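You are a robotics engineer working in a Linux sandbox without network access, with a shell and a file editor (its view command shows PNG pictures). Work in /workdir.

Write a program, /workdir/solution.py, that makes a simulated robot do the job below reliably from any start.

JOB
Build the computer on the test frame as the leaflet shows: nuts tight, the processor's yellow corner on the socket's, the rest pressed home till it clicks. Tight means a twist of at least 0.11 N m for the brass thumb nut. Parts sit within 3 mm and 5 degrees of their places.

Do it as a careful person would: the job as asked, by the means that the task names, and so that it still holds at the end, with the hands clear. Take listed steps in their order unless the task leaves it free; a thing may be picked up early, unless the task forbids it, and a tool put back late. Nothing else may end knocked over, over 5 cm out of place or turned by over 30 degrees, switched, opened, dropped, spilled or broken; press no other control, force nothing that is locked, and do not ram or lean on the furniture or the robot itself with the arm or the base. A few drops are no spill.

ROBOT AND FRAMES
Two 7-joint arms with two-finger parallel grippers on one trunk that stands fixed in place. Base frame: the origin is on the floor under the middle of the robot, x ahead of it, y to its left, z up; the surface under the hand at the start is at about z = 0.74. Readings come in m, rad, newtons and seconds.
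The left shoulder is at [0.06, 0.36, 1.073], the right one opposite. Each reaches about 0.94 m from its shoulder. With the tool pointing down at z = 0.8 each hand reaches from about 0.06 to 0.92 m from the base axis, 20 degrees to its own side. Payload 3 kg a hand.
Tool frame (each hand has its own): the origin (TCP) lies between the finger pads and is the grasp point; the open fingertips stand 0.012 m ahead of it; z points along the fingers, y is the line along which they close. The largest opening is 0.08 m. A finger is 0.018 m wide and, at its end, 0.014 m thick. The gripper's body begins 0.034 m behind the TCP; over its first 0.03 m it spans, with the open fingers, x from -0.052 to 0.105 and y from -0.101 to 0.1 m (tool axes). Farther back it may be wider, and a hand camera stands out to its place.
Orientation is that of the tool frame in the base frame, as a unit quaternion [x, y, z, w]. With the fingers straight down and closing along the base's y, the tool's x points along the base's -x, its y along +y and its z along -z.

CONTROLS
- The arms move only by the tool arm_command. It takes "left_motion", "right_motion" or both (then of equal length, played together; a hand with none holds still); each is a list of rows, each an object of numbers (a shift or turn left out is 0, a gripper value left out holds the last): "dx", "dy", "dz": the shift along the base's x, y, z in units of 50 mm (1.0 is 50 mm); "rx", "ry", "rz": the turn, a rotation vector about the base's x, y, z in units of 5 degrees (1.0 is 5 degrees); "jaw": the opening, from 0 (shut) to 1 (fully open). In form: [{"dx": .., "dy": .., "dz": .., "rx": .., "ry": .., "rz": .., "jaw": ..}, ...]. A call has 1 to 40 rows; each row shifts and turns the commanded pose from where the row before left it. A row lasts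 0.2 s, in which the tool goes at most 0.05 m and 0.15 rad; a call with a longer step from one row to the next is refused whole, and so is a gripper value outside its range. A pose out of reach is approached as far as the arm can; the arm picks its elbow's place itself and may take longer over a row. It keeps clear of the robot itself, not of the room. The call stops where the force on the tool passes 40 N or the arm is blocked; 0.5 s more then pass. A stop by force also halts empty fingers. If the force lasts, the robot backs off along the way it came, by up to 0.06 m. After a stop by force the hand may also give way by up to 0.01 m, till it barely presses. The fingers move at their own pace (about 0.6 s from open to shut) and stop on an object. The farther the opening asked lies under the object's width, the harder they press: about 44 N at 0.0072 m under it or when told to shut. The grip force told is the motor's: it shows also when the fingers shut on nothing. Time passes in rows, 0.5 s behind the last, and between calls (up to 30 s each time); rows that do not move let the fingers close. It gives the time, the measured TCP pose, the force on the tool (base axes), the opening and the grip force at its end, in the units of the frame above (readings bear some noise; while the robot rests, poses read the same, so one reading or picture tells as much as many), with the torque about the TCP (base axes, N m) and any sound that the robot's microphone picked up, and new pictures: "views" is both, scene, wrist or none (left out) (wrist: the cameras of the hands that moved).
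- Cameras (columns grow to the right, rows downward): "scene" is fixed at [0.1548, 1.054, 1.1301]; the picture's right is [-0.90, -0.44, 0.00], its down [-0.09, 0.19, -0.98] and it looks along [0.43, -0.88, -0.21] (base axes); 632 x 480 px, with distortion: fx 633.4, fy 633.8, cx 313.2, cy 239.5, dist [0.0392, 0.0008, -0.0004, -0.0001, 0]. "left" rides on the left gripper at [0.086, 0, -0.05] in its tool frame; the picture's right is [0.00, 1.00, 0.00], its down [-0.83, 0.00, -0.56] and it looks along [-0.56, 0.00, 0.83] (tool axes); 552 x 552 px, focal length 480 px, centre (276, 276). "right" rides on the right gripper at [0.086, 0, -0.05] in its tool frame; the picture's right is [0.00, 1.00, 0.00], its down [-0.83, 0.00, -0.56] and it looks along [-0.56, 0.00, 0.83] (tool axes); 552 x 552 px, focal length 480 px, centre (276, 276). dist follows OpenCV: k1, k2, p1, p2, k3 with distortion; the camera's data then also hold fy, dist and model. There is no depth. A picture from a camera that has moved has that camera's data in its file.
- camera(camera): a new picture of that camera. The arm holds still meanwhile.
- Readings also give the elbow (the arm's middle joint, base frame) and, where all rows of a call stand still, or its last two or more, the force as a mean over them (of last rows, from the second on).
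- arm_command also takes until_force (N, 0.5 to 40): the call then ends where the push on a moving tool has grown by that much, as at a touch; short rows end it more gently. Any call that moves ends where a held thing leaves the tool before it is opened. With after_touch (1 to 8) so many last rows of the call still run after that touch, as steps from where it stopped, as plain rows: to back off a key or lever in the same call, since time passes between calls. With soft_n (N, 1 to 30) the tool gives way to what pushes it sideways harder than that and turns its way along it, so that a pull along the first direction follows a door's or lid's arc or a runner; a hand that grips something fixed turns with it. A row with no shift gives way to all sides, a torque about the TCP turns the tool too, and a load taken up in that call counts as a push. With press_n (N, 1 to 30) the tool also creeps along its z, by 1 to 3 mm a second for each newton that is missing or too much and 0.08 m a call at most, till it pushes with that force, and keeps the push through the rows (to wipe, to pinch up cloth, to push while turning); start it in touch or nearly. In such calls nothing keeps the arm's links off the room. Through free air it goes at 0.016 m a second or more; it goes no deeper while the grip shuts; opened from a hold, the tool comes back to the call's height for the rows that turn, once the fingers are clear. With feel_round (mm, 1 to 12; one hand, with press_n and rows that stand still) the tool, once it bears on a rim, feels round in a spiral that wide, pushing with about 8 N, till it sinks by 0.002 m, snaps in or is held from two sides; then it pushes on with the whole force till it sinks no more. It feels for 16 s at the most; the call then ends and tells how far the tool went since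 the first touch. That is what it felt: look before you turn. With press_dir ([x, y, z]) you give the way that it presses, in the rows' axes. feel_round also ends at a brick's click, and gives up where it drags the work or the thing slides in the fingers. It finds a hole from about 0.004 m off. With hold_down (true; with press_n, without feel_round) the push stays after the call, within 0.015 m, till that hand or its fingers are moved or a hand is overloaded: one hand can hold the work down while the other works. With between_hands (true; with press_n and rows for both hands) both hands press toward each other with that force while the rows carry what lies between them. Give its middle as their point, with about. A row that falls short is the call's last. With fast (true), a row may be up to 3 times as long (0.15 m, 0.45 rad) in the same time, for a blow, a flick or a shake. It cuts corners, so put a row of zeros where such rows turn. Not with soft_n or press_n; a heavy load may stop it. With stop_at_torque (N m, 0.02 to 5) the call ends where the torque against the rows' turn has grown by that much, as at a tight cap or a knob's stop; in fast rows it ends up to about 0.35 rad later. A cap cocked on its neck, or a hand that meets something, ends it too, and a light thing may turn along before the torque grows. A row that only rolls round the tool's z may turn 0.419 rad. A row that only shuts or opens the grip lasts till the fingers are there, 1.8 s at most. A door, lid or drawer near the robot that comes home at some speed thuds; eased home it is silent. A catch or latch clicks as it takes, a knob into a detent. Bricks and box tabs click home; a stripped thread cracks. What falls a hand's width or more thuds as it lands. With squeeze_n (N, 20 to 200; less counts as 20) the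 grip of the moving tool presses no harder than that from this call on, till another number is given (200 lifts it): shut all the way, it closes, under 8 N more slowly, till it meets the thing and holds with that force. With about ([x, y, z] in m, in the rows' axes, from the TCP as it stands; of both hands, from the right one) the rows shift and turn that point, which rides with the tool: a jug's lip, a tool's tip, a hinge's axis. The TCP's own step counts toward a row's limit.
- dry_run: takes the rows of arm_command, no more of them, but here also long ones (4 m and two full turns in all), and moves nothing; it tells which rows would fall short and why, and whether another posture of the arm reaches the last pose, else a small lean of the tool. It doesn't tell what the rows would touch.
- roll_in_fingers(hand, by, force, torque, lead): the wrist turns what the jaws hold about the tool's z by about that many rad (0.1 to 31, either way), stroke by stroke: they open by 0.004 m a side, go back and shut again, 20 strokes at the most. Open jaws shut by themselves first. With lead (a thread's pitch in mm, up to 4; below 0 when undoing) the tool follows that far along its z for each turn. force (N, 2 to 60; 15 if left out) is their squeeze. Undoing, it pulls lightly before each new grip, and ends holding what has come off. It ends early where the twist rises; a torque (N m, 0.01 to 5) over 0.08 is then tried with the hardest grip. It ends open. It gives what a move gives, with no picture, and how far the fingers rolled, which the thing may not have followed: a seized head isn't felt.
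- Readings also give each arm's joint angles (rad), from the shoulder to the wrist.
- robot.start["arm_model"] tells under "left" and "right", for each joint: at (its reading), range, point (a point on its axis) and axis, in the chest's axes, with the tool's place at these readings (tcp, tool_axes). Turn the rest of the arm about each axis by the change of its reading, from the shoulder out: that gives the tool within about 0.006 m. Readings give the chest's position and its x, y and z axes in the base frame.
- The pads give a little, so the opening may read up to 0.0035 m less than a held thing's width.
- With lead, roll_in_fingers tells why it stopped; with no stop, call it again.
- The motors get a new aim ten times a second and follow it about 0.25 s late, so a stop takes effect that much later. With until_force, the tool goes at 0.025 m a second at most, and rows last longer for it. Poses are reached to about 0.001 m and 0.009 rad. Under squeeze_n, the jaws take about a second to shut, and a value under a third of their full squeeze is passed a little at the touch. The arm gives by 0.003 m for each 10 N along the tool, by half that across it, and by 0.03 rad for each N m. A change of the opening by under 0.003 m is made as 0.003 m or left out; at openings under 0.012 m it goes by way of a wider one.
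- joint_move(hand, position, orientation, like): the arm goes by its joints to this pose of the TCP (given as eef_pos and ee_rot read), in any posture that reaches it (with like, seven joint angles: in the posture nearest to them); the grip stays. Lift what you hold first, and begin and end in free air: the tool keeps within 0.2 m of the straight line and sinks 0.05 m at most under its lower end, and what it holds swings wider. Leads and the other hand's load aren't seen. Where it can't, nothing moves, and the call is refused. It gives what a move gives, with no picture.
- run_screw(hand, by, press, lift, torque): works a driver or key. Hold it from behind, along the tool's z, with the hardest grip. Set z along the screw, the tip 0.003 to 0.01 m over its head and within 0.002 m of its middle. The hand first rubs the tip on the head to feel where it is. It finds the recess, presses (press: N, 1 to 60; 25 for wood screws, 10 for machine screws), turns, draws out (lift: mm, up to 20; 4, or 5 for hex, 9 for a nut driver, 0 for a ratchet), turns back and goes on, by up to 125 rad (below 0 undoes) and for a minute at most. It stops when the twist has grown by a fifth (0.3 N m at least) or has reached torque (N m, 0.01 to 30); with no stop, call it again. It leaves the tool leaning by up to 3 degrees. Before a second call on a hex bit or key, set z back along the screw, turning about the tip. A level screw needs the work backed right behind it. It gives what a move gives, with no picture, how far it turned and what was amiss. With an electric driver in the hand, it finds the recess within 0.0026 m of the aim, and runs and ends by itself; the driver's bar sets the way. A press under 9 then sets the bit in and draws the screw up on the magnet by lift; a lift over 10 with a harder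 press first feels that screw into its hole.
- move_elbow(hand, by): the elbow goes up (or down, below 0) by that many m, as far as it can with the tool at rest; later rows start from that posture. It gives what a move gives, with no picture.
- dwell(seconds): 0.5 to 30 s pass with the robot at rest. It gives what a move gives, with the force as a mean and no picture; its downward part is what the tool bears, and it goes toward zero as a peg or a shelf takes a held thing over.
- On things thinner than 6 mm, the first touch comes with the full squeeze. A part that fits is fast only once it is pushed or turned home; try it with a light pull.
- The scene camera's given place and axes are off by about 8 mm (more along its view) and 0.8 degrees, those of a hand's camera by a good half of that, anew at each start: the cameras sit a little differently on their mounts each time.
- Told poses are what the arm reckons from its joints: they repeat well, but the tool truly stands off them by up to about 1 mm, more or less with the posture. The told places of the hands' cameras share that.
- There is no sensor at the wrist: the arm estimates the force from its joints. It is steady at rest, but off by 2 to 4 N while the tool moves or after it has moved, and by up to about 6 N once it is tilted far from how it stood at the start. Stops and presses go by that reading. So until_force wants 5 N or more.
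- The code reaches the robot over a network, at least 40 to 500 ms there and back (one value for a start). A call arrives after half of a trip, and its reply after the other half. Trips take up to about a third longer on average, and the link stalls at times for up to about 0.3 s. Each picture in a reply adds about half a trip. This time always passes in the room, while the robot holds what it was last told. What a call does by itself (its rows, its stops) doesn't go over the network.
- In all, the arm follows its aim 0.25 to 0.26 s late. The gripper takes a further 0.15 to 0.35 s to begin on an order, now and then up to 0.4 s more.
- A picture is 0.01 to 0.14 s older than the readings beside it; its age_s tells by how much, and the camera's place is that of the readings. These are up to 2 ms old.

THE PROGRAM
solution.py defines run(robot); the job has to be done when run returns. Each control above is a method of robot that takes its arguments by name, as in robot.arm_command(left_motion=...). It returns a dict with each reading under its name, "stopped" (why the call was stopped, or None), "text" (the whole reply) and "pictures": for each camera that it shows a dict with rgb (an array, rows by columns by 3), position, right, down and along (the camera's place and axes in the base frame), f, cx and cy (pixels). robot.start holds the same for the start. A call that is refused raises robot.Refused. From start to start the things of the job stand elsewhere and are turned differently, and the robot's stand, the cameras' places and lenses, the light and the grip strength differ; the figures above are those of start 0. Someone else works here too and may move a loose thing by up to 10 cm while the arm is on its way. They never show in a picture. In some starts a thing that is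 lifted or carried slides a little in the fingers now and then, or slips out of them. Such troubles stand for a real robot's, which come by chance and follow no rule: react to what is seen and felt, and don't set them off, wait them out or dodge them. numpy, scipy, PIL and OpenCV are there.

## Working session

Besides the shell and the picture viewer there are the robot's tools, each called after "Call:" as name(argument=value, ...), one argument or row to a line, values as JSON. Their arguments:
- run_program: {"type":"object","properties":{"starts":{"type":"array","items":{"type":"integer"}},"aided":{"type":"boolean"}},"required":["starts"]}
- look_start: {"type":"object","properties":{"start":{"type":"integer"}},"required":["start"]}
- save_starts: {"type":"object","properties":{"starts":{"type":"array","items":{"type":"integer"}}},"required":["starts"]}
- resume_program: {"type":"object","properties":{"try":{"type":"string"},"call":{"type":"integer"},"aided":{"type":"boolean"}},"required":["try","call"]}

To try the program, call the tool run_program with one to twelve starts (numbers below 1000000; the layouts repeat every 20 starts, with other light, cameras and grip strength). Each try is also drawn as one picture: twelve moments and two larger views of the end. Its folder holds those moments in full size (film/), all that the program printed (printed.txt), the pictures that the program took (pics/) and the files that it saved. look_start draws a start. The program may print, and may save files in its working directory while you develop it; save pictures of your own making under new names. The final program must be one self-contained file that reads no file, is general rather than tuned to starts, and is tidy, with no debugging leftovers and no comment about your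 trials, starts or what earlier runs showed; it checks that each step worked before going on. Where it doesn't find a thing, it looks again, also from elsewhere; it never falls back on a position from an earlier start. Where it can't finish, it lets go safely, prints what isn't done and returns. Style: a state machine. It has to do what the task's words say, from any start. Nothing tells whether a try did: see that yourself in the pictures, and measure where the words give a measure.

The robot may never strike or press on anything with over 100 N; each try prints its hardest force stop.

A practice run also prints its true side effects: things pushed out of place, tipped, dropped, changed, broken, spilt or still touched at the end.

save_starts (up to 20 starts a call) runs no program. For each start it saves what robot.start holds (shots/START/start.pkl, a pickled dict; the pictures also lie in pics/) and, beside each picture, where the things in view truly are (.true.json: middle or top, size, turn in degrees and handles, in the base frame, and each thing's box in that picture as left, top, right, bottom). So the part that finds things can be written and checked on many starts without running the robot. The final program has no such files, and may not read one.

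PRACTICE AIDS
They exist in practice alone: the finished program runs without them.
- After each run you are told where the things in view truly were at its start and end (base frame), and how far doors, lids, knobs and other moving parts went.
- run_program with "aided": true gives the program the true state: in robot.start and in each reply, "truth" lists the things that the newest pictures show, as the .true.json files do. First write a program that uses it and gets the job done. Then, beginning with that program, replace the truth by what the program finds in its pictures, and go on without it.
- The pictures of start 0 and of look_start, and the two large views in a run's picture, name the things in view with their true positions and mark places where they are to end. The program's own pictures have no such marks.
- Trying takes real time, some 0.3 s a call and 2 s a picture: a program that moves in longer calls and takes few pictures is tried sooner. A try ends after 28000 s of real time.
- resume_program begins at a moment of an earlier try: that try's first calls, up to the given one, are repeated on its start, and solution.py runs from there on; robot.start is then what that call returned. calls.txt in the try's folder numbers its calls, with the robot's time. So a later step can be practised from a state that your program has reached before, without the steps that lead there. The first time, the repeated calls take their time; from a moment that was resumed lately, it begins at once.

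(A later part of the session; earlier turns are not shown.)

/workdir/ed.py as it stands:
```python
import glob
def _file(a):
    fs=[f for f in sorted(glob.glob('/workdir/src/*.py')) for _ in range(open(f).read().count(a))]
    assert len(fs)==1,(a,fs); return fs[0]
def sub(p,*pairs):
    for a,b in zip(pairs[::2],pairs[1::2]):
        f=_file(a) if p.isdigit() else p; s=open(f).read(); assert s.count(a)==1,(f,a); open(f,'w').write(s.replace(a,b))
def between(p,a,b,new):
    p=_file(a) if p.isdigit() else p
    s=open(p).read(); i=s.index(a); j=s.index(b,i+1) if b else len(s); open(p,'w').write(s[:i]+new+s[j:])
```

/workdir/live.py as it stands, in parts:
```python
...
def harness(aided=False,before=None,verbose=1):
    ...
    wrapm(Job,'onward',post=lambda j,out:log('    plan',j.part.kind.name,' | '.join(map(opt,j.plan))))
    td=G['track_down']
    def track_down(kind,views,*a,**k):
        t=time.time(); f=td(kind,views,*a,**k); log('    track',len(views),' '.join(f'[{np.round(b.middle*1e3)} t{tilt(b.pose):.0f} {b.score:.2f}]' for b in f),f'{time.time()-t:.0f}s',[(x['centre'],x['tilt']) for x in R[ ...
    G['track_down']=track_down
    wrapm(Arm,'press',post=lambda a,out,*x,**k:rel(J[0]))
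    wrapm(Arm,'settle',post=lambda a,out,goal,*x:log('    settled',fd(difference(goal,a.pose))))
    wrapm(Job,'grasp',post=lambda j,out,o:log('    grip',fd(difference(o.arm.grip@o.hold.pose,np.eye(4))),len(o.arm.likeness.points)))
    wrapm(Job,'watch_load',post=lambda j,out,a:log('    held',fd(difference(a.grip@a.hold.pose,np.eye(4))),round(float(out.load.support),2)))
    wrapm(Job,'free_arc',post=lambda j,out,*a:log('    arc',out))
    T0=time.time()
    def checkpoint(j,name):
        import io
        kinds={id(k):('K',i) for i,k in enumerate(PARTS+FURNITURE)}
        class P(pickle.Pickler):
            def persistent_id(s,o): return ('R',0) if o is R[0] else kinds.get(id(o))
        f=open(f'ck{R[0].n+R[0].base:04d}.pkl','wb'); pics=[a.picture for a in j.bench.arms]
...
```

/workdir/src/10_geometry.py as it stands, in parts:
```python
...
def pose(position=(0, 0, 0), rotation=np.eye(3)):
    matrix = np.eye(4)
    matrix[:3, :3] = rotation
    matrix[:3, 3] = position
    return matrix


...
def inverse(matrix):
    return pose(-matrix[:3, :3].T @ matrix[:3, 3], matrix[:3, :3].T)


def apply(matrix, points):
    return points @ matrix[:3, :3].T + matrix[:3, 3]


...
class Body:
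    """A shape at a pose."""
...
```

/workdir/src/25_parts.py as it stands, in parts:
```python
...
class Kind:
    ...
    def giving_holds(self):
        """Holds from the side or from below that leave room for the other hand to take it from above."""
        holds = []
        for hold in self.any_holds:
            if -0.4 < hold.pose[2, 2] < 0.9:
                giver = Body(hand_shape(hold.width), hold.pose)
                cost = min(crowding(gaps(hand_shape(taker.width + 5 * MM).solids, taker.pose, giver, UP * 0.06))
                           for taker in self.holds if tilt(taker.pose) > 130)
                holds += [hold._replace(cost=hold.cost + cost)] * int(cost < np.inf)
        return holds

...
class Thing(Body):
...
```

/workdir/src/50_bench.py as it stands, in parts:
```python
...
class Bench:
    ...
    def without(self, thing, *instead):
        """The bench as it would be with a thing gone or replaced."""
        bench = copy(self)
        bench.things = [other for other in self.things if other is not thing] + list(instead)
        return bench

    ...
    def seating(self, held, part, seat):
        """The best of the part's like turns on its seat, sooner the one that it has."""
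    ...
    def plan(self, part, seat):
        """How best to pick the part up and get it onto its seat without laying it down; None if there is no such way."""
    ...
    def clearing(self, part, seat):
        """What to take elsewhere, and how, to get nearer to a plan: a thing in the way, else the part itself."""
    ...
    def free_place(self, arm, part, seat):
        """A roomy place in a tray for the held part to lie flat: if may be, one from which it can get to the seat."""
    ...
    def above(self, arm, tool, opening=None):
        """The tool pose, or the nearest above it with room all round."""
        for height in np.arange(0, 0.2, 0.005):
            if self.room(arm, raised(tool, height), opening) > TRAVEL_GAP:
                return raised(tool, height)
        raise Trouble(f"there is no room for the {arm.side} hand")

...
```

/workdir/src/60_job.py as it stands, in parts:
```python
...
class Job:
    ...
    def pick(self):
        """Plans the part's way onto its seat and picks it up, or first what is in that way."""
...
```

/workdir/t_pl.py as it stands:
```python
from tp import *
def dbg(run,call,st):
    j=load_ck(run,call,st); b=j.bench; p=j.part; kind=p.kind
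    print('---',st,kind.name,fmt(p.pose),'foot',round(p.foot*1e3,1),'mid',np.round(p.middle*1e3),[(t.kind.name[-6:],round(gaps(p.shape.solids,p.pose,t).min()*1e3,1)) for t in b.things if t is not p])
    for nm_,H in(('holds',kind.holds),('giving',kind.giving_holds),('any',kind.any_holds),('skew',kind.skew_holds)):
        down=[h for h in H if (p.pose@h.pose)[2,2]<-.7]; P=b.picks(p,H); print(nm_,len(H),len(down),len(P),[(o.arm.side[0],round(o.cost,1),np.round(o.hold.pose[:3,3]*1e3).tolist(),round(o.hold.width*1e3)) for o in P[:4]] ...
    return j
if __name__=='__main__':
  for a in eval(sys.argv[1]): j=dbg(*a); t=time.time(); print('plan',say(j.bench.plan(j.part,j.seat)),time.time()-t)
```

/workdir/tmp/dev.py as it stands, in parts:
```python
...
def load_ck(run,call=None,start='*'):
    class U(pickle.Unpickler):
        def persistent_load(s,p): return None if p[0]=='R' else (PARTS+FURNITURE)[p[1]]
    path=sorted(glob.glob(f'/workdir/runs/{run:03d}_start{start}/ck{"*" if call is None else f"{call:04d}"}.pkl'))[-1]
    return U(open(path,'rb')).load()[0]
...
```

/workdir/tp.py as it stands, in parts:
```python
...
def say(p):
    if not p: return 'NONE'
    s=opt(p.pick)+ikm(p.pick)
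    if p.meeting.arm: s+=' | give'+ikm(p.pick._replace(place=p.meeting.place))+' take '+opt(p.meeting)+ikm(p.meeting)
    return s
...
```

```bash
cd /workdir; cut -c1-230 runs/042_start211/log.txt | grep -v "shot " | head -190
```

```text
BEGIN 07:54:35
== pick:memory module try 1 real 773 call 0
== drag:memory module try 1 real 782 call 0
#1 t=1339 r arm_ motion=15 | 462.2 -108.4 803.0 ypr 39.4 0.2 0.2 F [-0.4, 1.2, 0.1] T [0.0, 0.02, -0.06] w 0.0/22
#2 t=1340 r arm_ motion=1 | 462.2 -108.5 803.2 ypr 39.4 0.2 0.2 F [-0.4, 1.2, 0.0] T [0.01, 0.01, -0.07] w 0.0/22
#3 t=1341 r arm_ motion=6 | 462.6 -108.6 762.7 ypr 39.4 0.2 0.2 F [0.4, 1.2, -0.7] T [-0.05, 0.09, 0.02] w 0.0/22
    settled -0.22 0.11 -0.84 / -0.03 -0.25 0.18
#4 t=1344 r arm_ motion=12 ress_n=10 ss_dir=[0, 0, -1] | 463.0 -108.4 758.4 ypr 39.4 -0.0 0.1 F [-1.6, -1.8, 9.9] T [0.05, -0.13, -0.04] w 0.0/21
    on seat memory module 96.21 -54.52 -23.19 / -121.62 -89.74 117.07 0.6
#5 t=1348 r arm_ motion=14 ress_n=10 ss_dir=[0, 0, -1] | 424.4 -138.0 758.4 ypr 39.5 -0.1 0.1 F [2.3, 2.6, 7.5] T [-0.01, 0.32, -0.02] w 0.0/22
#6 t=1349 r arm_ motion=2 | 423.4 -139.2 784.1 ypr 39.5 0.2 0.2 F [-0.1, 1.6, -2.1] T [0.05, 0.16, -0.06] w 0.0/22
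== find:memory module try 2 real 809 call 6
#7 t=1351 r arm_ motion=6 | 423.2 -140.1 977.6 ypr 39.5 0.2 0.2 F [-0.3, 1.8, -1.2] T [-0.14, 0.12, 0.02] w 0.0/22
#8 t=1355 r arm_ motion=15 | 467.1 -138.6 979.0 ypr 0.0 34.2 0.0 F [-1.5, 0.3, -1.2] T [0.2, 0.3, -0.09] w 79.8/0
#10 t=1358 r arm_ motion=6 | 445.5 -138.4 962.8 ypr 0.1 28.5 0.3 F [0.1, 0.3, -2.3] T [0.03, 0.39, 0.03] w 79.8/0
#12 t=1362 r arm_ motion=10 | 374.1 -156.4 957.4 ypr 19.9 8.3 -0.1 F [1.8, -0.3, -0.7] T [0.27, 0.34, 0.05] w 79.8/0
#14 t=1364 r arm_ motion=2 | 374.1 -156.3 957.5 ypr 19.9 8.3 -0.1 F [1.8, -0.3, -0.7] T [0.28, 0.36, 0.05] w 79.8/0
#15 t=1366 r arm_ motion=10 | 373.9 -120.0 957.9 ypr -20.1 8.5 0.2 F [0.0, -0.8, -1.5] T [0.21, 0.19, 0.04] w 79.8/0
    track 3 [[ 424. -138.  744.] t90 0.58] [[ 430. -139.  744.] t89 0.44] [[ 388. -135.  744.] t89 0.16] [[ 392. -135.  745.] t87 0.10] [[482. -27. 815.] t14 0.09] [[461. -34. 814.] t4 0.07] 16s []
#17 t=1386 r arm_ motion=12 | 456.8 -138.7 845.9 ypr -0.1 28.4 -0.0 F [-1.0, 0.6, -2.3] T [0.18, 0.23, -0.08] w 79.8/0
#19 t=1388 r arm_ motion=2 | 457.0 -138.7 850.3 ypr -0.2 28.2 -0.2 F [0.2, 0.5, -2.5] T [0.28, 0.32, -0.24] w 79.8/0
#20 t=1391 r arm_ motion=10 | 420.4 -140.0 851.5 ypr 20.0 8.4 0.1 F [1.7, 1.0, -0.1] T [0.22, 0.35, 0.0] w 79.8/0
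#22 t=1394 r arm_ motion=10 | 420.5 -137.4 851.0 ypr -20.1 8.3 0.0 F [0.9, 0.5, -1.0] T [0.16, 0.29, -0.09] w 79.8/0
    track 6 [[ 424. -138.  744.] t90 0.57] [[ 430. -139.  744.] t89 0.37] [[ 418. -138.  744.] t89 0.35] [[ 444. -140.  745.] t85 0.21] [[ 388. -135.  744.] t89 0.19] [[ 400. -136.  744.] t86 0.14] 41s []
== pick:memory module try 2 real 891 call 23
#24 t=1429 r arm_ motion=15 | 499.7 -373.3 979.5 ypr 0.0 0.5 0.2 F [0.0, 0.9, -0.3] T [0.11, 0.11, -0.11] w 79.8/0
#25 t=1436 l arm_ motion=31 | 519.7 48.0 903.0 ypr 179.3 12.2 -0.1 F [-0.4, 1.6, 1.4] T [-0.05, -0.01, 0.04] w 80.1/0
#27 t=1439 r arm_ motion=8 | 499.7 -473.5 980.6 ypr 0.0 0.5 0.2 F [-0.8, 0.3, -2.0] T [0.16, 0.15, -0.04] w 79.8/0
#28 t=1440 l arm_ motion=2 | 519.4 47.9 903.2 ypr 179.3 12.2 -0.1 F [-0.2, 1.4, 0.6] T [-0.1, 0.12, 0.07] w 80.1/0
#29 t=1442 l arm_ motion=8 | 518.2 -52.8 903.0 ypr 179.3 12.3 -0.1 F [-0.7, -0.4, 1.7] T [0.14, 0.1, 0.0] w 80.1/0
    measure_base base 2v 0.52/0.51 @ 504.67 24.27 765.21 / -91.00 0.11 -0.05 d -0.99 0.78 -1.07 / 0.11 0.05 -0.10 0.6s
    measure_base base 2v 0.53/0.51 @ 504.65 24.29 765.15 / -91.02 0.20 -0.07 d -0.02 0.03 -0.06 / 0.09 0.02 -0.02 0.2s
#31 t=1451 l arm_ motion=31 | 500.4 392.5 980.0 ypr 0.3 0.5 -0.1 F [0.7, 0.3, 0.6] T [0.14, -0.04, 0.1] w 80.1/0
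#32 t=1455 r arm_ motion=16 | 411.9 -182.0 833.3 ypr -5.5 0.2 -0.4 F [-1.8, 0.4, -1.0] T [0.09, -0.02, -0.01] w 45.9/0
    examine memory module 1v 0.51 @ 422.17 -155.08 743.46 / 144.86 -89.44 119.60 d -0.08 -0.17 -0.44 / -0.11 -0.22 -0.09 0.7s
#34 t=1459 r arm_ motion=7 | 366.3 -132.8 799.4 ypr -5.5 0.1 -0.0 F [-0.5, 0.5, 0.4] T [0.16, -0.05, 0.06] w 45.9/0
    examine memory module 2v 0.46/0.38 @ 422.44 -154.96 743.35 / 133.97 -89.65 130.59 d 0.26 0.12 -0.10 / 0.07 0.22 0.10 0.1s
    examine memory module 2v 0.50/0.47 @ 422.90 -154.96 743.09 / 132.73 -89.84 131.86 d 0.46 -0.00 -0.26 / 0.14 0.14 0.03 0.2s
#36 t=1461 r arm_ motion=2 | 366.1 -132.8 789.2 ypr -5.5 0.1 -0.0 F [-0.5, 0.5, -1.3] T [0.0, 0.03, -0.02] w 45.9/0
    settled 0.43 -0.26 -0.23 / -0.12 -0.22 0.09
#37 t=1464 r arm_ motion=9 _force=7 | 366.7 -132.4 754.1 ypr -5.5 0.1 -0.0 F [0.0, -0.3, 2.2] T [0.22, 0.13, 0.04] w 45.9/0
#38 t=1465 r arm_ motion=2 | 366.7 -132.5 754.1 ypr -5.5 0.1 -0.0 F [-0.1, -0.3, 2.3] T [0.22, 0.11, 0.02] w 45.9/0
    settled -0.18 -0.62 -0.13 / -0.12 -0.22 0.09
#39 t=1466 r arm_ motion=1 | 366.6 -132.6 754.1 ypr -5.5 0.1 -0.0 F [0.1, -0.3, 2.3] T [0.2, 0.13, 0.03] w 31.8/31
    grip 0.02 -0.13 0.13 / -0.08 -0.23 -0.06 356
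#41 t=1469 r arm_ motion=6 | 366.4 -132.7 773.9 ypr -5.5 0.1 -0.0 F [1.6, 1.3, -1.4] T [0.0, 0.25, -0.13] w 31.8/30
    plan memory module 1.93 right hold 11.03 -58.17 16.40 / 90.00 0.00 90.00 open 45.6 yaw -5 | 0.33 left hold 0.00 32.00 31.00 / -90.00 0.00 0.00 open 17.6 yaw -180 | 3.47 left hold 0.00 32.00 31.00 / -90.00 0.00 0.00 open 8.8 ya
== hand_over:memory module try 2 real 933 call 41
#42 t=1472 r arm_ motion=12 | 418.7 -41.3 956.8 ypr 0.2 0.3 0.3 F [0.9, 1.6, -0.8] T [0.0, 0.25, -0.1] w 31.8/31
#43 t=1476 r arm_ motion=17 | 419.5 -41.5 956.5 ypr 0.4 -0.1 90.2 F [-2.2, -0.9, -2.8] T [0.51, 0.33, -0.57] w 0.0/24 stopped in row 15 (right hand): the held thing left the tool; the commanded pose is now the measured one
!! TROUBLE hand_over the right hand was stopped on its way
== recover:memory module try 3 real 938 call 43
#44 t=1476 r arm_ motion=1 | 419.4 -41.5 956.6 ypr 0.5 0.0 90.0 F [-1.5, -0.9, -2.4] T [0.47, 0.34, -0.51] w 0.0/24
#45 t=1478 r arm_ motion=2 | 419.3 -41.5 979.9 ypr 0.4 -0.1 90.0 F [2.4, -1.4, -4.8] T [0.69, 0.13, -0.24] w 0.0/24
#46 t=1481 r join sition=[0.42, -0.42, 1.04] like=[-0.46514867741462684, 0.103, 0.3, 2.623, 0.2, 0.8, -0.16514867741462697] tation=[0.0, 1.0, 0.0, 0.0] | 420.4 -420.2 1039.4 ypr 0.1 -0.0 0.2 F [-0.8, 2.2, -1.7] T [-0.19, 0.11, -0.
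== find:memory module try 3 real 940 call 46
#47 t=1485 r arm_ motion=17 | 520.1 -30.7 981.1 ypr -0.0 34.0 -0.1 F [-0.4, 1.4, -0.7] T [0.19, 0.25, -0.01] w 79.5/0
    detect memory module [] 1.3s
#49 t=1490 r arm_ motion=6 | 498.1 -30.4 963.2 ypr 0.0 28.1 -0.3 F [-0.2, -0.8, -1.6] T [0.27, 0.31, 0.01] w 79.5/0
#51 t=1494 r arm_ motion=10 | 426.8 -48.8 957.9 ypr 20.0 8.1 -0.4 F [0.0, 1.3, -1.2] T [0.14, 0.14, 0.06] w 79.5/0
#53 t=1497 r arm_ motion=10 | 426.7 -12.6 958.4 ypr -19.8 8.0 -0.3 F [1.0, -0.8, -2.4] T [0.3, 0.25, -0.08] w 79.5/0
    track 3 [[478. -28. 777.] t82 0.59] [[442. -28. 778.] t82 0.36] [[478. -34. 778.] t97 0.35] [[442. -35. 779.] t97 0.27] [[514. -28. 777.] t86 0.16] [[515. -17. 774.] t94 0.12] 18s []
#55 t=1519 r arm_ motion=11 | 511.3 -28.3 879.5 ypr 0.1 27.8 -0.2 F [-0.7, 0.5, -1.5] T [0.22, 0.21, -0.04] w 79.5/0
#57 t=1521 r arm_ motion=2 | 511.1 -28.3 884.7 ypr 0.1 27.8 -0.2 F [-0.8, 0.0, -2.6] T [0.26, 0.26, -0.26] w 79.5/0
#58 t=1524 r arm_ motion=10 | 474.4 -30.3 885.0 ypr 19.9 8.0 0.0 F [1.4, -0.1, -0.9] T [0.3, 0.27, -0.02] w 79.5/0
#60 t=1527 r arm_ motion=10 | 475.6 -27.2 884.5 ypr -19.9 8.0 -0.1 F [-1.1, 1.1, -1.0] T [0.12, 0.12, -0.12] w 79.5/0
    track 6 [[478. -28. 777.] t81 0.55] [[442. -28. 778.] t81 0.38] [[478. -34. 778.] t97 0.33] [[442. -35. 779.] t99 0.27] [[500. -28. 777.] t81 0.23] 58s []
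== pick:memory module try 3 real 1044 call 61
#62 t=1560 l arm_ motion=7 | 500.3 467.8 979.4 ypr 0.2 0.3 -0.1 F [1.4, -0.6, 1.0] T [0.07, 0.07, 0.0] w 80.1/0
#63 t=1561 r arm_ motion=2 | 475.0 -27.0 902.5 ypr -19.9 8.0 -0.1 F [-2.5, 0.7, -2.6] T [0.18, 0.0, -0.1] w 79.5/0
#64 t=1568 r arm_ motion=31 | 519.1 48.3 902.1 ypr 179.0 11.9 0.0 F [1.1, 0.9, -1.7] T [-0.03, 0.06, -0.12] w 79.5/0
#66 t=1570 r arm_ motion=2 | 519.1 48.3 902.1 ypr 178.8 11.9 -0.0 F [1.2, 0.9, -1.7] T [-0.01, 0.04, -0.11] w 79.5/0
#67 t=1572 r arm_ motion=8 | 518.4 -52.3 902.5 ypr 179.0 12.2 -0.1 F [0.7, 2.1, -0.8] T [-0.23, 0.18, -0.02] w 79.5/0
#68 t=1574 r join sition=[0.5186229100771331, -0.05247461664845579, 0.9025155065567465] like=[0.29067991780995345, 0.325, 0.3, 2.293, 0.2, 0.8, -2.53475737341033] tation=[0.9944894497982746, -0.008033343440196622, 0.10452505310083
    measure_base base 2v 0.47/0.46 @ 505.59 23.72 765.64 / -91.04 0.07 -0.00 d 0.13 -0.10 0.50 / 0.07 0.00 -0.11 0.9s
    measure_base base 2v 0.47/0.46 @ 505.62 23.67 765.74 / -91.05 0.12 0.02 d 0.03 -0.04 0.10 / 0.05 -0.03 -0.01 0.3s
#70 t=1583 r arm_ motion=30 | 499.6 -451.2 980.5 ypr 0.0 -0.1 -0.1 F [-0.2, 2.3, -0.8] T [-0.06, 0.08, -0.11] w 79.5/0
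#71 t=1585 r join sition=[0.4998, -0.4503695809573917, 0.9802500000000001] like=[-0.5026580537999061, -0.176, 0.3, 2.515, 0.2, 0.8, -0.20265805379990598] tation=[0.0, 1.0, 0.0, 0.0] | 500.4 -450.4 979.9 ypr 0.0 0.0 0.0 F [0.6, 2.2
#72 t=1590 l arm_ motion=21 | 472.0 -58.3 872.8 ypr 1.2 0.9 -9.1 F [-0.2, 0.5, 0.7] T [0.04, 0.03, 0.15] w 45.9/0
    examine memory module 1v 0.58 @ 477.62 -11.24 773.61 / -90.89 80.75 -1.64 d -0.44 0.37 -1.21 / -0.15 -0.22 -0.06 0.5s
#74 t=1594 l arm_ motion=7 | 419.5 -19.8 833.5 ypr 1.3 0.9 -9.1 F [1.0, -0.4, 0.7] T [0.22, 0.11, 0.05] w 45.9/0
    examine memory module 2v 0.52/0.41 @ 477.71 -11.44 773.28 / -91.95 80.47 -2.71 d 0.09 -0.20 -0.33 / -0.28 0.18 0.00 0.1s
    examine memory module 2v 0.53/0.45 @ 477.67 -11.51 773.24 / -92.34 80.29 -3.10 d -0.03 -0.07 -0.04 / -0.17 0.07 -0.01 0.1s
#76 t=1596 l arm_ motion=2 | 419.6 -20.4 821.7 ypr 1.3 0.8 -9.5 F [1.1, 0.2, 0.8] T [0.01, 0.12, 0.03] w 45.9/0
    settled 0.13 -0.24 0.20 / -0.17 -0.28 -0.60
#77 t=1598 l arm_ motion=8 _force=7 | 420.0 -27.4 787.7 ypr 1.3 0.8 -9.5 F [-0.4, 0.5, 1.1] T [0.01, 0.09, 0.11] w 45.9/0
#78 t=1599 l arm_ motion=2 | 420.0 -27.3 787.7 ypr 1.3 0.8 -9.5 F [-0.5, 0.5, 1.1] T [0.02, 0.07, 0.12] w 45.9/0
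#79 t=1600 l arm_ motion=2 | 420.0 -27.3 787.7 ypr 1.3 0.8 -9.5 F [-0.3, 0.7, 1.3] T [-0.01, 0.08, 0.11] w 45.9/0
#80 t=1601 l arm_ motion=2 | 419.5 -26.3 787.7 ypr 1.3 0.8 -9.5 F [-0.1, 0.5, 1.3] T [0.02, 0.1, 0.07] w 45.9/0
    settled 0.31 -0.23 -0.30 / -0.17 -0.28 -0.60
#81 t=1603 l arm_ motion=1 | 419.6 -26.4 787.2 ypr 0.8 1.0 -9.6 F [-0.5, 1.3, 1.0] T [-0.07, 0.02, 0.09] w 31.8/31
    grip -0.21 0.28 -0.18 / -0.22 -0.44 0.33 334
#83 t=1606 l arm_ motion=6 | 419.7 -26.3 807.1 ypr 0.8 1.1 -9.6 F [0.2, -0.3, 0.6] T [0.09, 0.03, -0.16] w 31.8/31
    plan memory module 2.08 left hold -11.03 -58.17 16.40 / 90.00 0.00 -90.00 open 45.6 yaw 1 | 0.26 right hold 0.00 27.00 31.00 / -90.00 0.00 0.00 open 17.6 yaw -180 | 3.44 right hold 0.00 27.00 31.00 / -90.00 0.00 0.00 open 8.8 
== hand_over:memory module try 3 real 1094 call 83
#84 t=1608 l arm_ motion=10 | 418.3 -18.3 956.5 ypr 0.1 0.6 -0.3 F [0.0, 1.1, 0.7] T [-0.09, -0.09, -0.02] w 31.8/32
#85 t=1612 l arm_ motion=17 | 418.1 -18.7 956.7 ypr -0.9 0.4 -89.8 F [-2.8, -0.1, -1.0] T [0.14, -0.02, 0.11] w 0.0/22 heard: thud stopped in row 15 (left hand): the held thing left the tool; the commanded pose is now the measured
!! TROUBLE hand_over the left hand was stopped on its way
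== recover:memory module try 4 real 1099 call 85
#86 t=1612 l arm_ motion=1 | 418.2 -18.4 956.5 ypr -1.0 0.5 -89.8 F [-2.3, 0.2, -0.8] T [0.11, -0.1, 0.04] w 0.0/21
#87 t=1614 l arm_ motion=2 | 417.8 -18.8 979.8 ypr -1.0 0.5 -89.8 F [-2.9, 0.0, -0.4] T [0.15, -0.05, 0.04] w 0.0/22
#88 t=1617 l join sition=[0.42, 0.42, 1.04] like=[-0.46514867741462684, 0.197, 0.3, 2.536, 0.2, 0.8, -0.16514867741462697] tation=[0.0, 1.0, 0.0, 0.0] | 419.8 420.5 1040.1 ypr -0.2 0.2 -0.3 F [-0.2, -0.5, -0.2] T [0.08, -0.18, 0.0
== find:memory module try 4 real 1102 call 88
#89 t=1618 r arm_ motion=2 | 499.5 -450.2 980.3 ypr 0.0 0.0 0.0 F [-0.8, 0.7, -0.6] T [0.16, -0.03, 0.02] w 79.5/0
#90 t=1622 r arm_ motion=16 | 519.4 -30.3 980.3 ypr 0.0 33.9 0.0 F [0.1, 0.6, -2.2] T [0.2, 0.38, -0.12] w 79.5/0
    detect memory module [('473.64 -3.43 743.80 / 88.80 0.00 0.00', 0.36)] 1.0s
#92 t=1626 r arm_ motion=6 | 497.4 -30.4 964.0 ypr 0.0 28.2 0.1 F [0.8, 1.1, -0.4] T [0.17, 0.3, 0.07] w 79.5/0
#94 t=1630 r arm_ motion=10 | 426.5 -48.3 957.8 ypr 20.1 8.0 0.3 F [0.1, 1.2, -0.9] T [0.0, 0.16, 0.03] w 79.5/0
#96 t=1633 r arm_ motion=10 | 425.7 -11.1 958.2 ypr -19.8 7.9 -0.2 F [0.9, -0.2, -1.6] T [0.2, 0.17, -0.14] w 79.5/0
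    track 3 [[ 454. -157.  744.] t90 0.70] [[ 460. -151.  777.] t115 0.12] [[500.  13. 795.] t89 0.09] [[518.   8. 796.] t84 0.07] [[504.  -4. 848.] t91 0.05] 22s []
    track 3 [[ 454. -157.  744.] t90 0.70] [[513.  -9. 805.] t31 0.18] [[ 458. -152.  758.] t147 0.16] [[ 455. -145.  772.] t56 0.14] [[498.  -9. 818.] t29 0.10] [[ 422. -147.  798.] t150 0.07] 106s []
#98 t=1667 r arm_ motion=12 | 486.4 -157.6 845.5 ypr 0.1 28.1 -0.1 F [-1.3, -0.4, -2.4] T [0.32, 0.19, -0.15] w 79.5/0
#100 t=1669 r arm_ motion=2 | 486.5 -157.6 851.2 ypr 0.1 28.1 -0.1 F [1.3, 0.2, -2.7] T [0.22, 0.44, -0.17] w 79.5/0
#101 t=1672 r arm_ motion=10 | 449.9 -159.0 851.5 ypr 20.1 8.0 0.1 F [-0.1, 0.9, -1.9] T [0.13, 0.21, -0.02] w 79.5/0
#103 t=1675 r arm_ motion=10 | 450.4 -155.7 851.6 ypr -19.9 8.0 -0.0 F [0.1, 1.9, -0.9] T [-0.17, 0.1, -0.04] w 79.5/0
    track 6 [[ 454. -157.  744.] t90 0.62] [[ 442. -161.  743.] t90 0.29] [[ 463. -156.  743.] t90 0.28] [[ 432. -163.  743.] t90 0.27] [[ 455. -160.  744.] t83 0.14] [[ 418. -166.  742.] t90 0.11] 45s []
== pick:memory module try 4 real 1326 call 104
== drag:memory module try 4 real 1329 call 104
#105 t=1712 r arm_ motion=23 | 453.5 -157.1 783.5 ypr 102.7 0.1 0.1 F [1.1, 0.5, -1.4] T [0.16, 0.16, -0.09] w 0.0/17
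#106 t=1713 r arm_ motion=1 | 453.5 -157.2 783.6 ypr 102.7 0.1 0.1 F [1.1, 0.5, -1.4] T [0.15, 0.18, -0.08] w 0.0/17
#107 t=1714 r arm_ motion=4 | 453.4 -157.9 761.2 ypr 102.7 0.1 0.1 F [-0.1, 1.0, 0.2] T [0.13, 0.14, 0.13] w 0.0/17
    settled 0.18 0.50 0.51 / 0.09 -0.07 0.05
#108 t=1717 r arm_ motion=12 ress_n=10 ss_dir=[0, 0, -1] | 453.1 -157.7 758.3 ypr 102.7 0.2 0.0 F [-0.8, -2.2, 10.2] T [0.23, 0.26, 0.12] w 0.0/16
    on seat memory module 144.89 -56.92 -22.94 / -142.22 89.58 24.12 0.62
#109 t=1719 r arm_ motion=8 ress_n=10 ss_dir=[0, 0, -1] | 449.3 -134.8 758.2 ypr 102.7 0.2 0.0 F [1.4, -5.1, 10.5] T [0.22, 0.12, -0.03] w 0.0/17
#110 t=1720 r arm_ motion=2 | 447.9 -133.9 784.1 ypr 102.7 0.1 0.1 F [0.5, 0.2, -0.5] T [0.1, 0.23, -0.07] w 0.0/17
== find:memory module try 5 real 1359 call 110
#111 t=1722 r arm_ motion=6 | 446.8 -132.7 978.6 ypr 102.7 0.1 0.1 F [-0.6, 0.5, -1.6] T [0.13, 0.04, -0.07] w 0.0/16
#112 t=1728 r arm_ motion=23 | 492.1 -134.6 978.2 ypr 0.5 33.9 0.4 F [-0.5, 0.0, -0.1] T [0.14, 0.3, -0.17] w 79.8/0
#113 t=1732 r join sition=[0.4921856614469813, -0.13486393180703712, 0.979173674458377] like=[0.180246682984803, -0.564, 0.3, 1.916, 0.2, 0.8, 0.48024668298480294] tation=[0.0, 0.9563047559630355, 0.0, -0.29237170472273677] | 492.
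#115 t=1735 r arm_ motion=6 | 470.1 -135.5 963.3 ypr -0.1 28.2 0.2 F [-1.4, -0.7, 0.1] T [0.18, 0.01, -0.12] w 79.8/0
#117 t=1739 r arm_ motion=10 | 398.6 -152.7 957.5 ypr 20.2 8.3 0.1 F [0.1, -0.2, 0.9] T [0.25, 0.29, -0.06] w 79.8/0
#119 t=1741 r arm_ motion=2 | 398.7 -152.7 957.7 ypr 20.2 8.3 0.1 F [0.1, -0.2, 1.0] T [0.26, 0.29, -0.06] w 79.8/0
#120 t=1744 r arm_ motion=10 | 399.3 -116.9 957.5 ypr -19.8 8.1 0.3 F [1.5, 0.6, 0.9] T [0.02, 0.16, 0.07] w 79.8/0
    track 3 [[ 449. -134.  744.] t89 0.65] [[ 439. -137.  744.] t89 0.30] [[461.  10. 758.] t16 0.21] [[470. -13. 799.] t10 0.14] [[486. -22. 822.] t3 0.12] [[451. -15. 803.] t3 0.08] 18s []
#122 t=1765 r arm_ motion=12 | 481.5 -134.7 846.5 ypr 0.1 28.1 0.0 F [-0.4, -0.6, -1.7] T [0.23, 0.36, 0.02] w 79.8/0
#124 t=1767 r arm_ motion=2 | 482.2 -134.1 851.8 ypr 0.1 28.0 0.0 F [0.0, -0.5, -2.3] T [0.2, 0.44, -0.07] w 79.8/0
#125 t=1770 r arm_ motion=10 | 445.5 -135.8 851.7 ypr 20.2 8.1 0.3 F [-0.2, 0.5, -1.0] T [0.23, 0.12, 0.0] w 79.8/0
#127 t=1774 r arm_ motion=10 | 446.0 -133.7 851.7 ypr -19.8 8.2 0.1 F [-0.2, 0.7, -1.7] T [0.09, 0.19, 0.05] w 79.8/0
    track 6 [[ 449. -134.  744.] t89 0.59] [[ 439. -137.  744.] t88 0.29] [[ 428. -139.  744.] t88 0.19] [[ 469. -130.  744.] t87 0.07] [[ 485. -126.  743.] t89 0.07] [[ 450. -123.  800.] t26 0.04] 47s []
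== pick:memory module try 5 real 1453 call 128
#129 t=1806 r arm_ motion=3 | 445.2 -134.1 903.1 ypr -19.8 8.2 0.1 F [2.2, 0.7, -3.4] T [0.18, 0.52, -0.06] w 79.8/0
#130 t=1808 r arm_ motion=8 | 501.2 -52.9 902.9 ypr -0.9 12.2 0.1 F [1.0, 0.0, -1.1] T [0.17, 0.4, -0.02] w 79.8/0
#132 t=1811 l arm_ motion=9 | 499.7 466.7 979.8 ypr 0.2 -0.2 0.3 F [1.3, 0.0, 1.2] T [0.04, 0.14, -0.04] w 0.0/21
#133 t=1812 r arm_ motion=2 | 501.5 -53.1 902.8 ypr -0.9 12.2 0.1 F [-1.1, 0.9, -1.3] T [0.09, 0.07, -0.01] w 79.8/0
#134 t=1814 r arm_ motion=8 | 503.5 46.8 903.4 ypr -0.9 12.2 0.1 F [0.4, 0.5, -1.9] T [0.2, 0.36, 0.0] w 79.8/0
    measure_base base 2v 0.47/0.45 @ 505.27 23.88 766.01 / -90.97 0.15 -0.07 d -0.17 0.39 0.27 / 0.15 0.06 -0.02 0.9s
    measure_base base 2v 0.47/0.45 @ 505.27 23.83 766.05 / -90.96 0.24 -0.09 d -0.01 -0.05 0.04 / 0.09 0.03 0.01 0.3s
#136 t=1821 r arm_ motion=19 | 499.1 -450.0 980.5 ypr 0.1 0.3 0.0 F [0.9, 1.8, -1.6] T [-0.03, 0.21, 0.02] w 79.8/0
#137 t=1823 r join sition=[0.49955, -0.44968228788063425, 0.9802500000000001] like=[-0.5012695084344103, -0.173, 0.3, 2.512, 0.2, 0.8, -0.20126950843441008] tation=[0.0, 1.0, 0.0, 0.0] | 499.3 -449.8 980.0 ypr 0.1 -0.3 -0.0 F [-0.
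#138 t=1825 r arm_ motion=9 | 430.2 -559.6 979.7 ypr -0.1 0.5 -0.0 F [0.1, 3.5, -1.1] T [-0.04, 0.24, 0.0] w 79.8/0
#139 t=1832 l arm_ motion=29 | 466.7 -178.1 832.2 ypr -166.3 -0.6 -1.1 F [-0.7, 0.3, 0.4] T [0.02, -0.02, 0.07] w 45.3/0
    examine memory module 1v 0.62 @ 452.51 -150.36 741.86 / 119.47 88.80 16.13 d -0.52 0.06 -2.00 / -0.12 0.22 0.06 0.5s
#141 t=1836 l arm_ motion=7 | 430.0 -140.1 800.3 ypr -166.3 -0.6 -1.1 F [0.7, 0.0, 0.3] T [0.12, 0.09, 0.06] w 45.3/0
    examine memory module 2v 0.61/0.58 @ 452.82 -150.57 742.09 / 120.47 88.98 17.13 d 0.30 -0.20 0.23 / -0.17 -0.07 -0.01 0.2s
    examine memory module 2v 0.62/0.60 @ 452.86 -150.57 742.20 / 121.00 89.13 17.68 d 0.04 -0.00 0.12 / -0.13 -0.07 -0.01 0.2s
#143 t=1838 l arm_ motion=2 | 430.0 -140.0 788.3 ypr -166.3 -0.4 -0.6 F [0.4, 0.1, 0.6] T [-0.03, -0.02, 0.17] w 45.3/0
    settled -0.01 0.17 0.25 / 0.23 -0.07 -0.34
#144 t=1840 l arm_ motion=8 _force=7 | 429.7 -139.0 753.7 ypr -166.3 -0.5 -0.6 F [0.5, 0.6, 0.0] T [-0.05, -0.03, 0.11] w 45.3/0
    settled 0.17 -0.33 -0.14 / 0.25 -0.18 -0.34
#145 t=1842 l arm_ motion=1 | 429.7 -138.9 753.7 ypr -166.3 -0.4 -0.6 F [0.4, 0.4, 0.2] T [-0.03, -0.04, 0.1] w 31.8/31
    grip 0.06 0.23 0.14 / 0.03 0.13 0.18 398
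#147 t=1845 l arm_ motion=6 | 429.8 -139.6 773.4 ypr -166.3 -0.5 -0.6 F [0.8, 0.3, -1.0] T [0.02, 0.1, -0.11] w 31.8/31
    plan memory module 2.42 left hold -11.03 19.83 16.40 / 90.00 0.00 -90.00 open 45.6 yaw -167 | 0.92 right hold 0.00 -47.00 31.00 / 90.00 0.00 0.00 open 17.6 yaw 0 | 4.37 right hold 0.00 -47.00 31.00 / 90.00 0.00 0.00 open 8.8 y
== hand_over:memory module try 5 real 1494 call 147
#148 t=1851 l arm_ motion=30 | 496.8 -17.5 956.7 ypr 0.6 -0.3 0.2 F [0.9, 1.4, 0.0] T [-0.19, 0.02, 0.04] w 31.8/31
#149 t=1856 l arm_ motion=17 | 496.9 -17.4 956.7 ypr 0.6 0.6 -89.3 F [-2.5, 0.6, -1.8] T [0.05, 0.02, 0.13] w 31.8/31
Traceback (most recent call last):
  File "/workdir/live.py", line 107, in run
    j.run()
    ~~~~~^^
  File "/workdir/src/60_job.py", line 29, in run
    state = getattr(self, state.name.lower())()
  File "/workdir/live.py", line 53, in w
    try: out=fn(self,*a,**k)
             ~~^^^^^^^^^^^^^
  File "/workdir/src/60_job.py", line 377, in hand_over
    self.watch_load(giver, 50)
    ~~~~~~~~~~~~~~~^^^^^^^^^^^
  File "/workdir/live.py", line 57, in w
    if post: post(self,out,*a,**k)
             ~~~~^^^^^^^^^^^^^^^^^
TypeError: harness.<locals>.<lambda>() takes 3 positional arguments but 4 were given

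END real 1503
```

```bash
cd /workdir; sed -i "s/wrapm(Job,'watch_load',post=lambda j,out,a:/wrapm(Job,'watch_load',post=lambda j,out,a,*x:/" live.py; for f in runs/03[4-9]*/log.txt runs/04*/log.txt; do awk -v F=$(echo $f | cut -d/ -f2) '/    plan (memory|graphics|fan|heat|processor|chipset|thumb)/{p=$0} /^== hand_over/{h=1; if(p!=q){print F, substr(p,10,95)}; q=p; next} /^!! TROUBLE/&&h{print "      ",$0; h=0} /^== /&&h{print "       ->",$2; h=0} /    held/&&h{print "      ",$0}' $f; done | cut -c1-150
```

```text
           held -0.16 -0.11 -0.34 / -0.21 0.16 0.25 0.2
       -> insert:power
036_start60 thumb nut 2.59 right hold 0.00 -1.62 -4.56 / -90.00 -30.00 180.00 open 27.6 yaw -156 | 0.41 lef
           held -0.16 0.09 -0.18 / -0.01 -0.17 -0.07 0.41
       -> insert:thumb
036_start61 thumb nut 2.76 right hold -9.24 0.00 -3.15 / 180.00 -70.00 180.00 open 27.6 yaw 103 | 1.23 left
           held -0.38 0.03 0.10 / -0.00 -0.05 -0.05 0.43
       -> insert:thumb
036_start61 chipset cooler 1.73 right hold 1.08 15.02 7.90 / -165.00 0.00 90.00 open 24.8 yaw -106 | 0.62 l
           held -0.41 0.19 -0.18 / -0.07 -0.36 0.10 0.48
       -> insert:chipset
036_start62 fan 1.21 right hold -17.35 0.00 0.62 / 180.00 -70.00 180.00 open 63.0 yaw 83 | 0.33 left hold 0
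           held -0.33 0.08 -0.06 / 0.16 0.11 -0.30 0.36
       -> insert:fan
036_start62 fan 1.34 right hold 6.00 0.00 -6.12 / 0.00 -30.00 180.00 open 63.0 yaw 109 | 0.30 left hold 0.0
           held 0.32 0.02 -0.13 / 0.00 0.20 -0.08 0.36
       -> insert:fan
           held -0.21 0.28 0.08 / 0.02 0.02 0.18 0.29
       !! TROUBLE hand_over the left hand was stopped on its way
040_start201 fan 0.47 right hold 0.00 0.00 22.50 / 90.00 0.00 0.00 open 62.0 yaw 5 | none | 0.50 right hold 
           held 0.21 0.19 -0.34 / 0.09 -0.50 -0.46 0.35
       -> insert:power
040_start213 fan 0.47 right hold 0.00 0.00 22.50 / 90.00 0.00 0.00 open 62.0 yaw -1 | none | 0.50 right hold
       !! TROUBLE hand_over the right hand was stopped on its way
           held 0.23 0.49 0.39 / 0.13 -1.30 -0.23 0.42
       -> insert:power
040_start215 fan 0.47 right hold 0.00 0.00 22.50 / 90.00 0.00 0.00 open 62.0 yaw -4 | none | 0.50 right hold
           held -0.02 0.10 0.41 / -0.15 -0.11 0.14 0.4
       -> insert:power
040_start218 fan 0.49 right hold 0.00 0.00 22.50 / 90.00 0.00 0.00 open 62.0 yaw -2 | none | 0.50 right hold
           held -0.14 0.17 -0.06 / 0.04 -0.43 -0.26 0.38
       -> insert:power
041_start202 fan 0.45 right hold 0.00 0.00 22.50 / 180.00 0.00 0.00 open 62.0 yaw 69 | none | 0.67 right hol
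           held 0.02 -0.05 0.19 / -0.22 -0.26 0.18 0.36
       -> insert:power
041_start204 memory module 2.84 right hold -11.03 58.17 16.62 / -90.00 0.00 90.00 open 46.0 yaw 172 | 0.33 l
           held -0.04 0.08 0.26 / 0.08 0.33 -0.07 0.43
       -> insert:memory
041_start205 fan 0.59 right hold 0.00 0.00 21.00 / 90.00 0.00 0.00 open 62.0 yaw -1 | none | 0.56 right hold
           held 0.25 0.16 -0.19 / 0.24 0.87 -0.14 0.36
       -> insert:power
041_start208 fan 1.08 right hold 0.00 0.00 22.50 / 90.00 0.00 0.00 open 62.0 yaw -6 | none | 0.62 right hold
           held 0.21 -0.05 -0.17 / 0.11 -0.04 0.39 0.35
       -> insert:power
041_start209 fan 0.35 right hold 0.00 0.00 21.00 / 180.00 0.00 0.00 open 62.0 yaw 96 | none | 0.49 right hol
           held -0.27 -0.10 0.73 / 0.03 1.01 -0.17 0.33
       -> insert:power
041_start209 graphics card 1.93 right hold 21.42 15.00 33.60 / 160.00 0.00 90.00 open 79.2 yaw 55 | 0.43 lef
           held -0.05 -0.17 0.29 / -0.24 -0.08 0.13 0.29
       -> insert:graphics
041_start211 graphics card 1.60 right hold 55.96 15.00 37.25 / 160.00 0.00 90.00 open 71.9 yaw 81 | 0.29 lef
           held -1.18 0.49 1.11 / 0.61 14.26 0.11 0.46
       !! TROUBLE hand_over the graphics card is not where it was
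           held -1.26 0.53 1.47 / 0.67 14.36 0.12 0.4
       !! TROUBLE hand_over the graphics card is not where it was
           held -1.39 0.53 1.97 / 0.71 14.54 0.13 0.41
       !! TROUBLE hand_over the graphics card is not where it was
           held -1.55 0.55 2.54 / 0.78 14.74 0.13 0.39
       !! TROUBLE hand_over the graphics card is not where it was
           held -1.71 0.58 3.09 / 0.79 14.93 0.16 0.42
       !! TROUBLE hand_over the graphics card is not where it was
           held -1.92 0.60 3.67 / 0.76 15.13 0.22 0.43
       !! TROUBLE hand_over the graphics card is not where it was
           held -2.12 0.63 4.30 / 0.79 15.36 0.26 0.4
       !! TROUBLE hand_over the graphics card is not where it was
042_start211 memory module 1.93 right hold 11.03 -58.17 16.40 / 90.00 0.00 90.00 open 45.6 yaw -5 | 0.33 lef
       !! TROUBLE hand_over the right hand was stopped on its way
042_start211 memory module 2.08 left hold -11.03 -58.17 16.40 / 90.00 0.00 -90.00 open 45.6 yaw 1 | 0.26 rig
       !! TROUBLE hand_over the left hand was stopped on its way
042_start211 memory module 2.42 left hold -11.03 19.83 16.40 / 90.00 0.00 -90.00 open 45.6 yaw -167 | 0.92 r
```

```bash
cd /workdir; export OMP_NUM_THREADS=1; python3 - <<'E'
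from ed import *
sub('25','''        """Holds from the side or from below that leave room for the other hand to take it from above."""
        holds = []
        for hold in self.any_holds:
            if -0.4 < hold.pose[2, 2] < 0.9:
''','''        """Holds from the side or from below, not far off its middle, that leave room for the other hand to take it from above."""
        holds, middle = [], Body(self.shape, np.eye(4)).middle
        for hold in self.any_holds:
            lever = abs(apply(inverse(hold.pose), middle)[0])
            if -0.4 < hold.pose[2, 2] < 0.9 and lever < 45 * MM:
''','holds += [hold._replace(cost=hold.cost + cost)] * int(cost < np.inf)','holds += [hold._replace(cost=hold.cost + cost + (lever / (28 * MM)) ** 2)] * int(cost < np.inf)')
E
cat > t6.py <<'E'
from t_pl import *
def lev(p,kind): return '' if not p else f'lever {apply(inverse(p.pick.hold.pose),Body(kind.shape,np.eye(4)).middle)[0]*1e3:.0f} taker {np.round(p.seating.hold.pose[:3,3]*1e3) if p.seating.arm else ""} {p.seating.cost:.1f}'
for a in[(42,600,211),(42,638,211),(42,705,211),(41,781,211),(41,576,203),(41,919,202)]:
    j=load_ck(*a); b=j.bench; p=j.part; t=time.time()
    pl=b.plan(p,j.seat); print(a,p.kind.name,say(pl),lev(pl,p.kind),f'{time.time()-t:.0f}s'); t=time.time()
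    if pl: continue
    th,pl=b.clearing(p,j.seat); arm=pl.pick.arm; arm.hold=pl.pick.hold
    o=b.free_place(arm,p,j.seat); print('  lift',say(pl),lev(pl,p.kind),'free',o.cost,fmt(o.place) if o.arm else '',f'{time.time()-t:.0f}s')
    if o.arm: l=Thing(p.kind,o.place); pl=b.without(p,l).plan(l,j.seat); print('  then',say(pl),lev(pl,p.kind))
E
python3 t6.py
```

```text
(42, 600, 211) memory module l c2.7 rise 0z lean 44 | give take r c0.3 rise -90x lean 0 lever -3 taker [ 0. 27. 31.] 3.8 6s
(42, 638, 211) memory module r c4.4 rise 0z lean 44 | give take l c0.6 rise -90x lean 0 lever 26 taker [ 0. 27. 31.] 4.2 1s
(42, 705, 211) memory module l c2.9 rise 0z lean 1 | give take r c1.1 rise -90x lean 0 lever 20 taker [  0. -47.  31.] 4.6 1s
(41, 781, 211) graphics card r c1.9 rise 0z lean 21 | give take l c0.4 rise -90y lean 0 lever -15 taker [-32.  -0.  60.] 1.0 2s
(41, 576, 203) memory module NONE  0s
  lift r c3.3 rise -20z lean 14 lever 0 taker  inf free 5.873100949251858 440.16 201.50 747.25 / -5.17 90.00 0.00 6s
  then l c2.8 rise 0z lean 0 | give take r c0.9 rise -90x lean 0 lever 20 taker [  0. -47.  31.] 2.0
(41, 919, 202) memory module NONE  0s
  lift l c3.2 rise 0z lean 1 lever -58 taker  inf free 5.151443315802572 556.44 305.35 747.25 / -3.44 90.00 0.00 2s
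  then l c4.1 rise 0z lean 0 | give take r c0.9 rise -90x lean 0 lever 20 taker [  0. -47.  31.] 2.5
```

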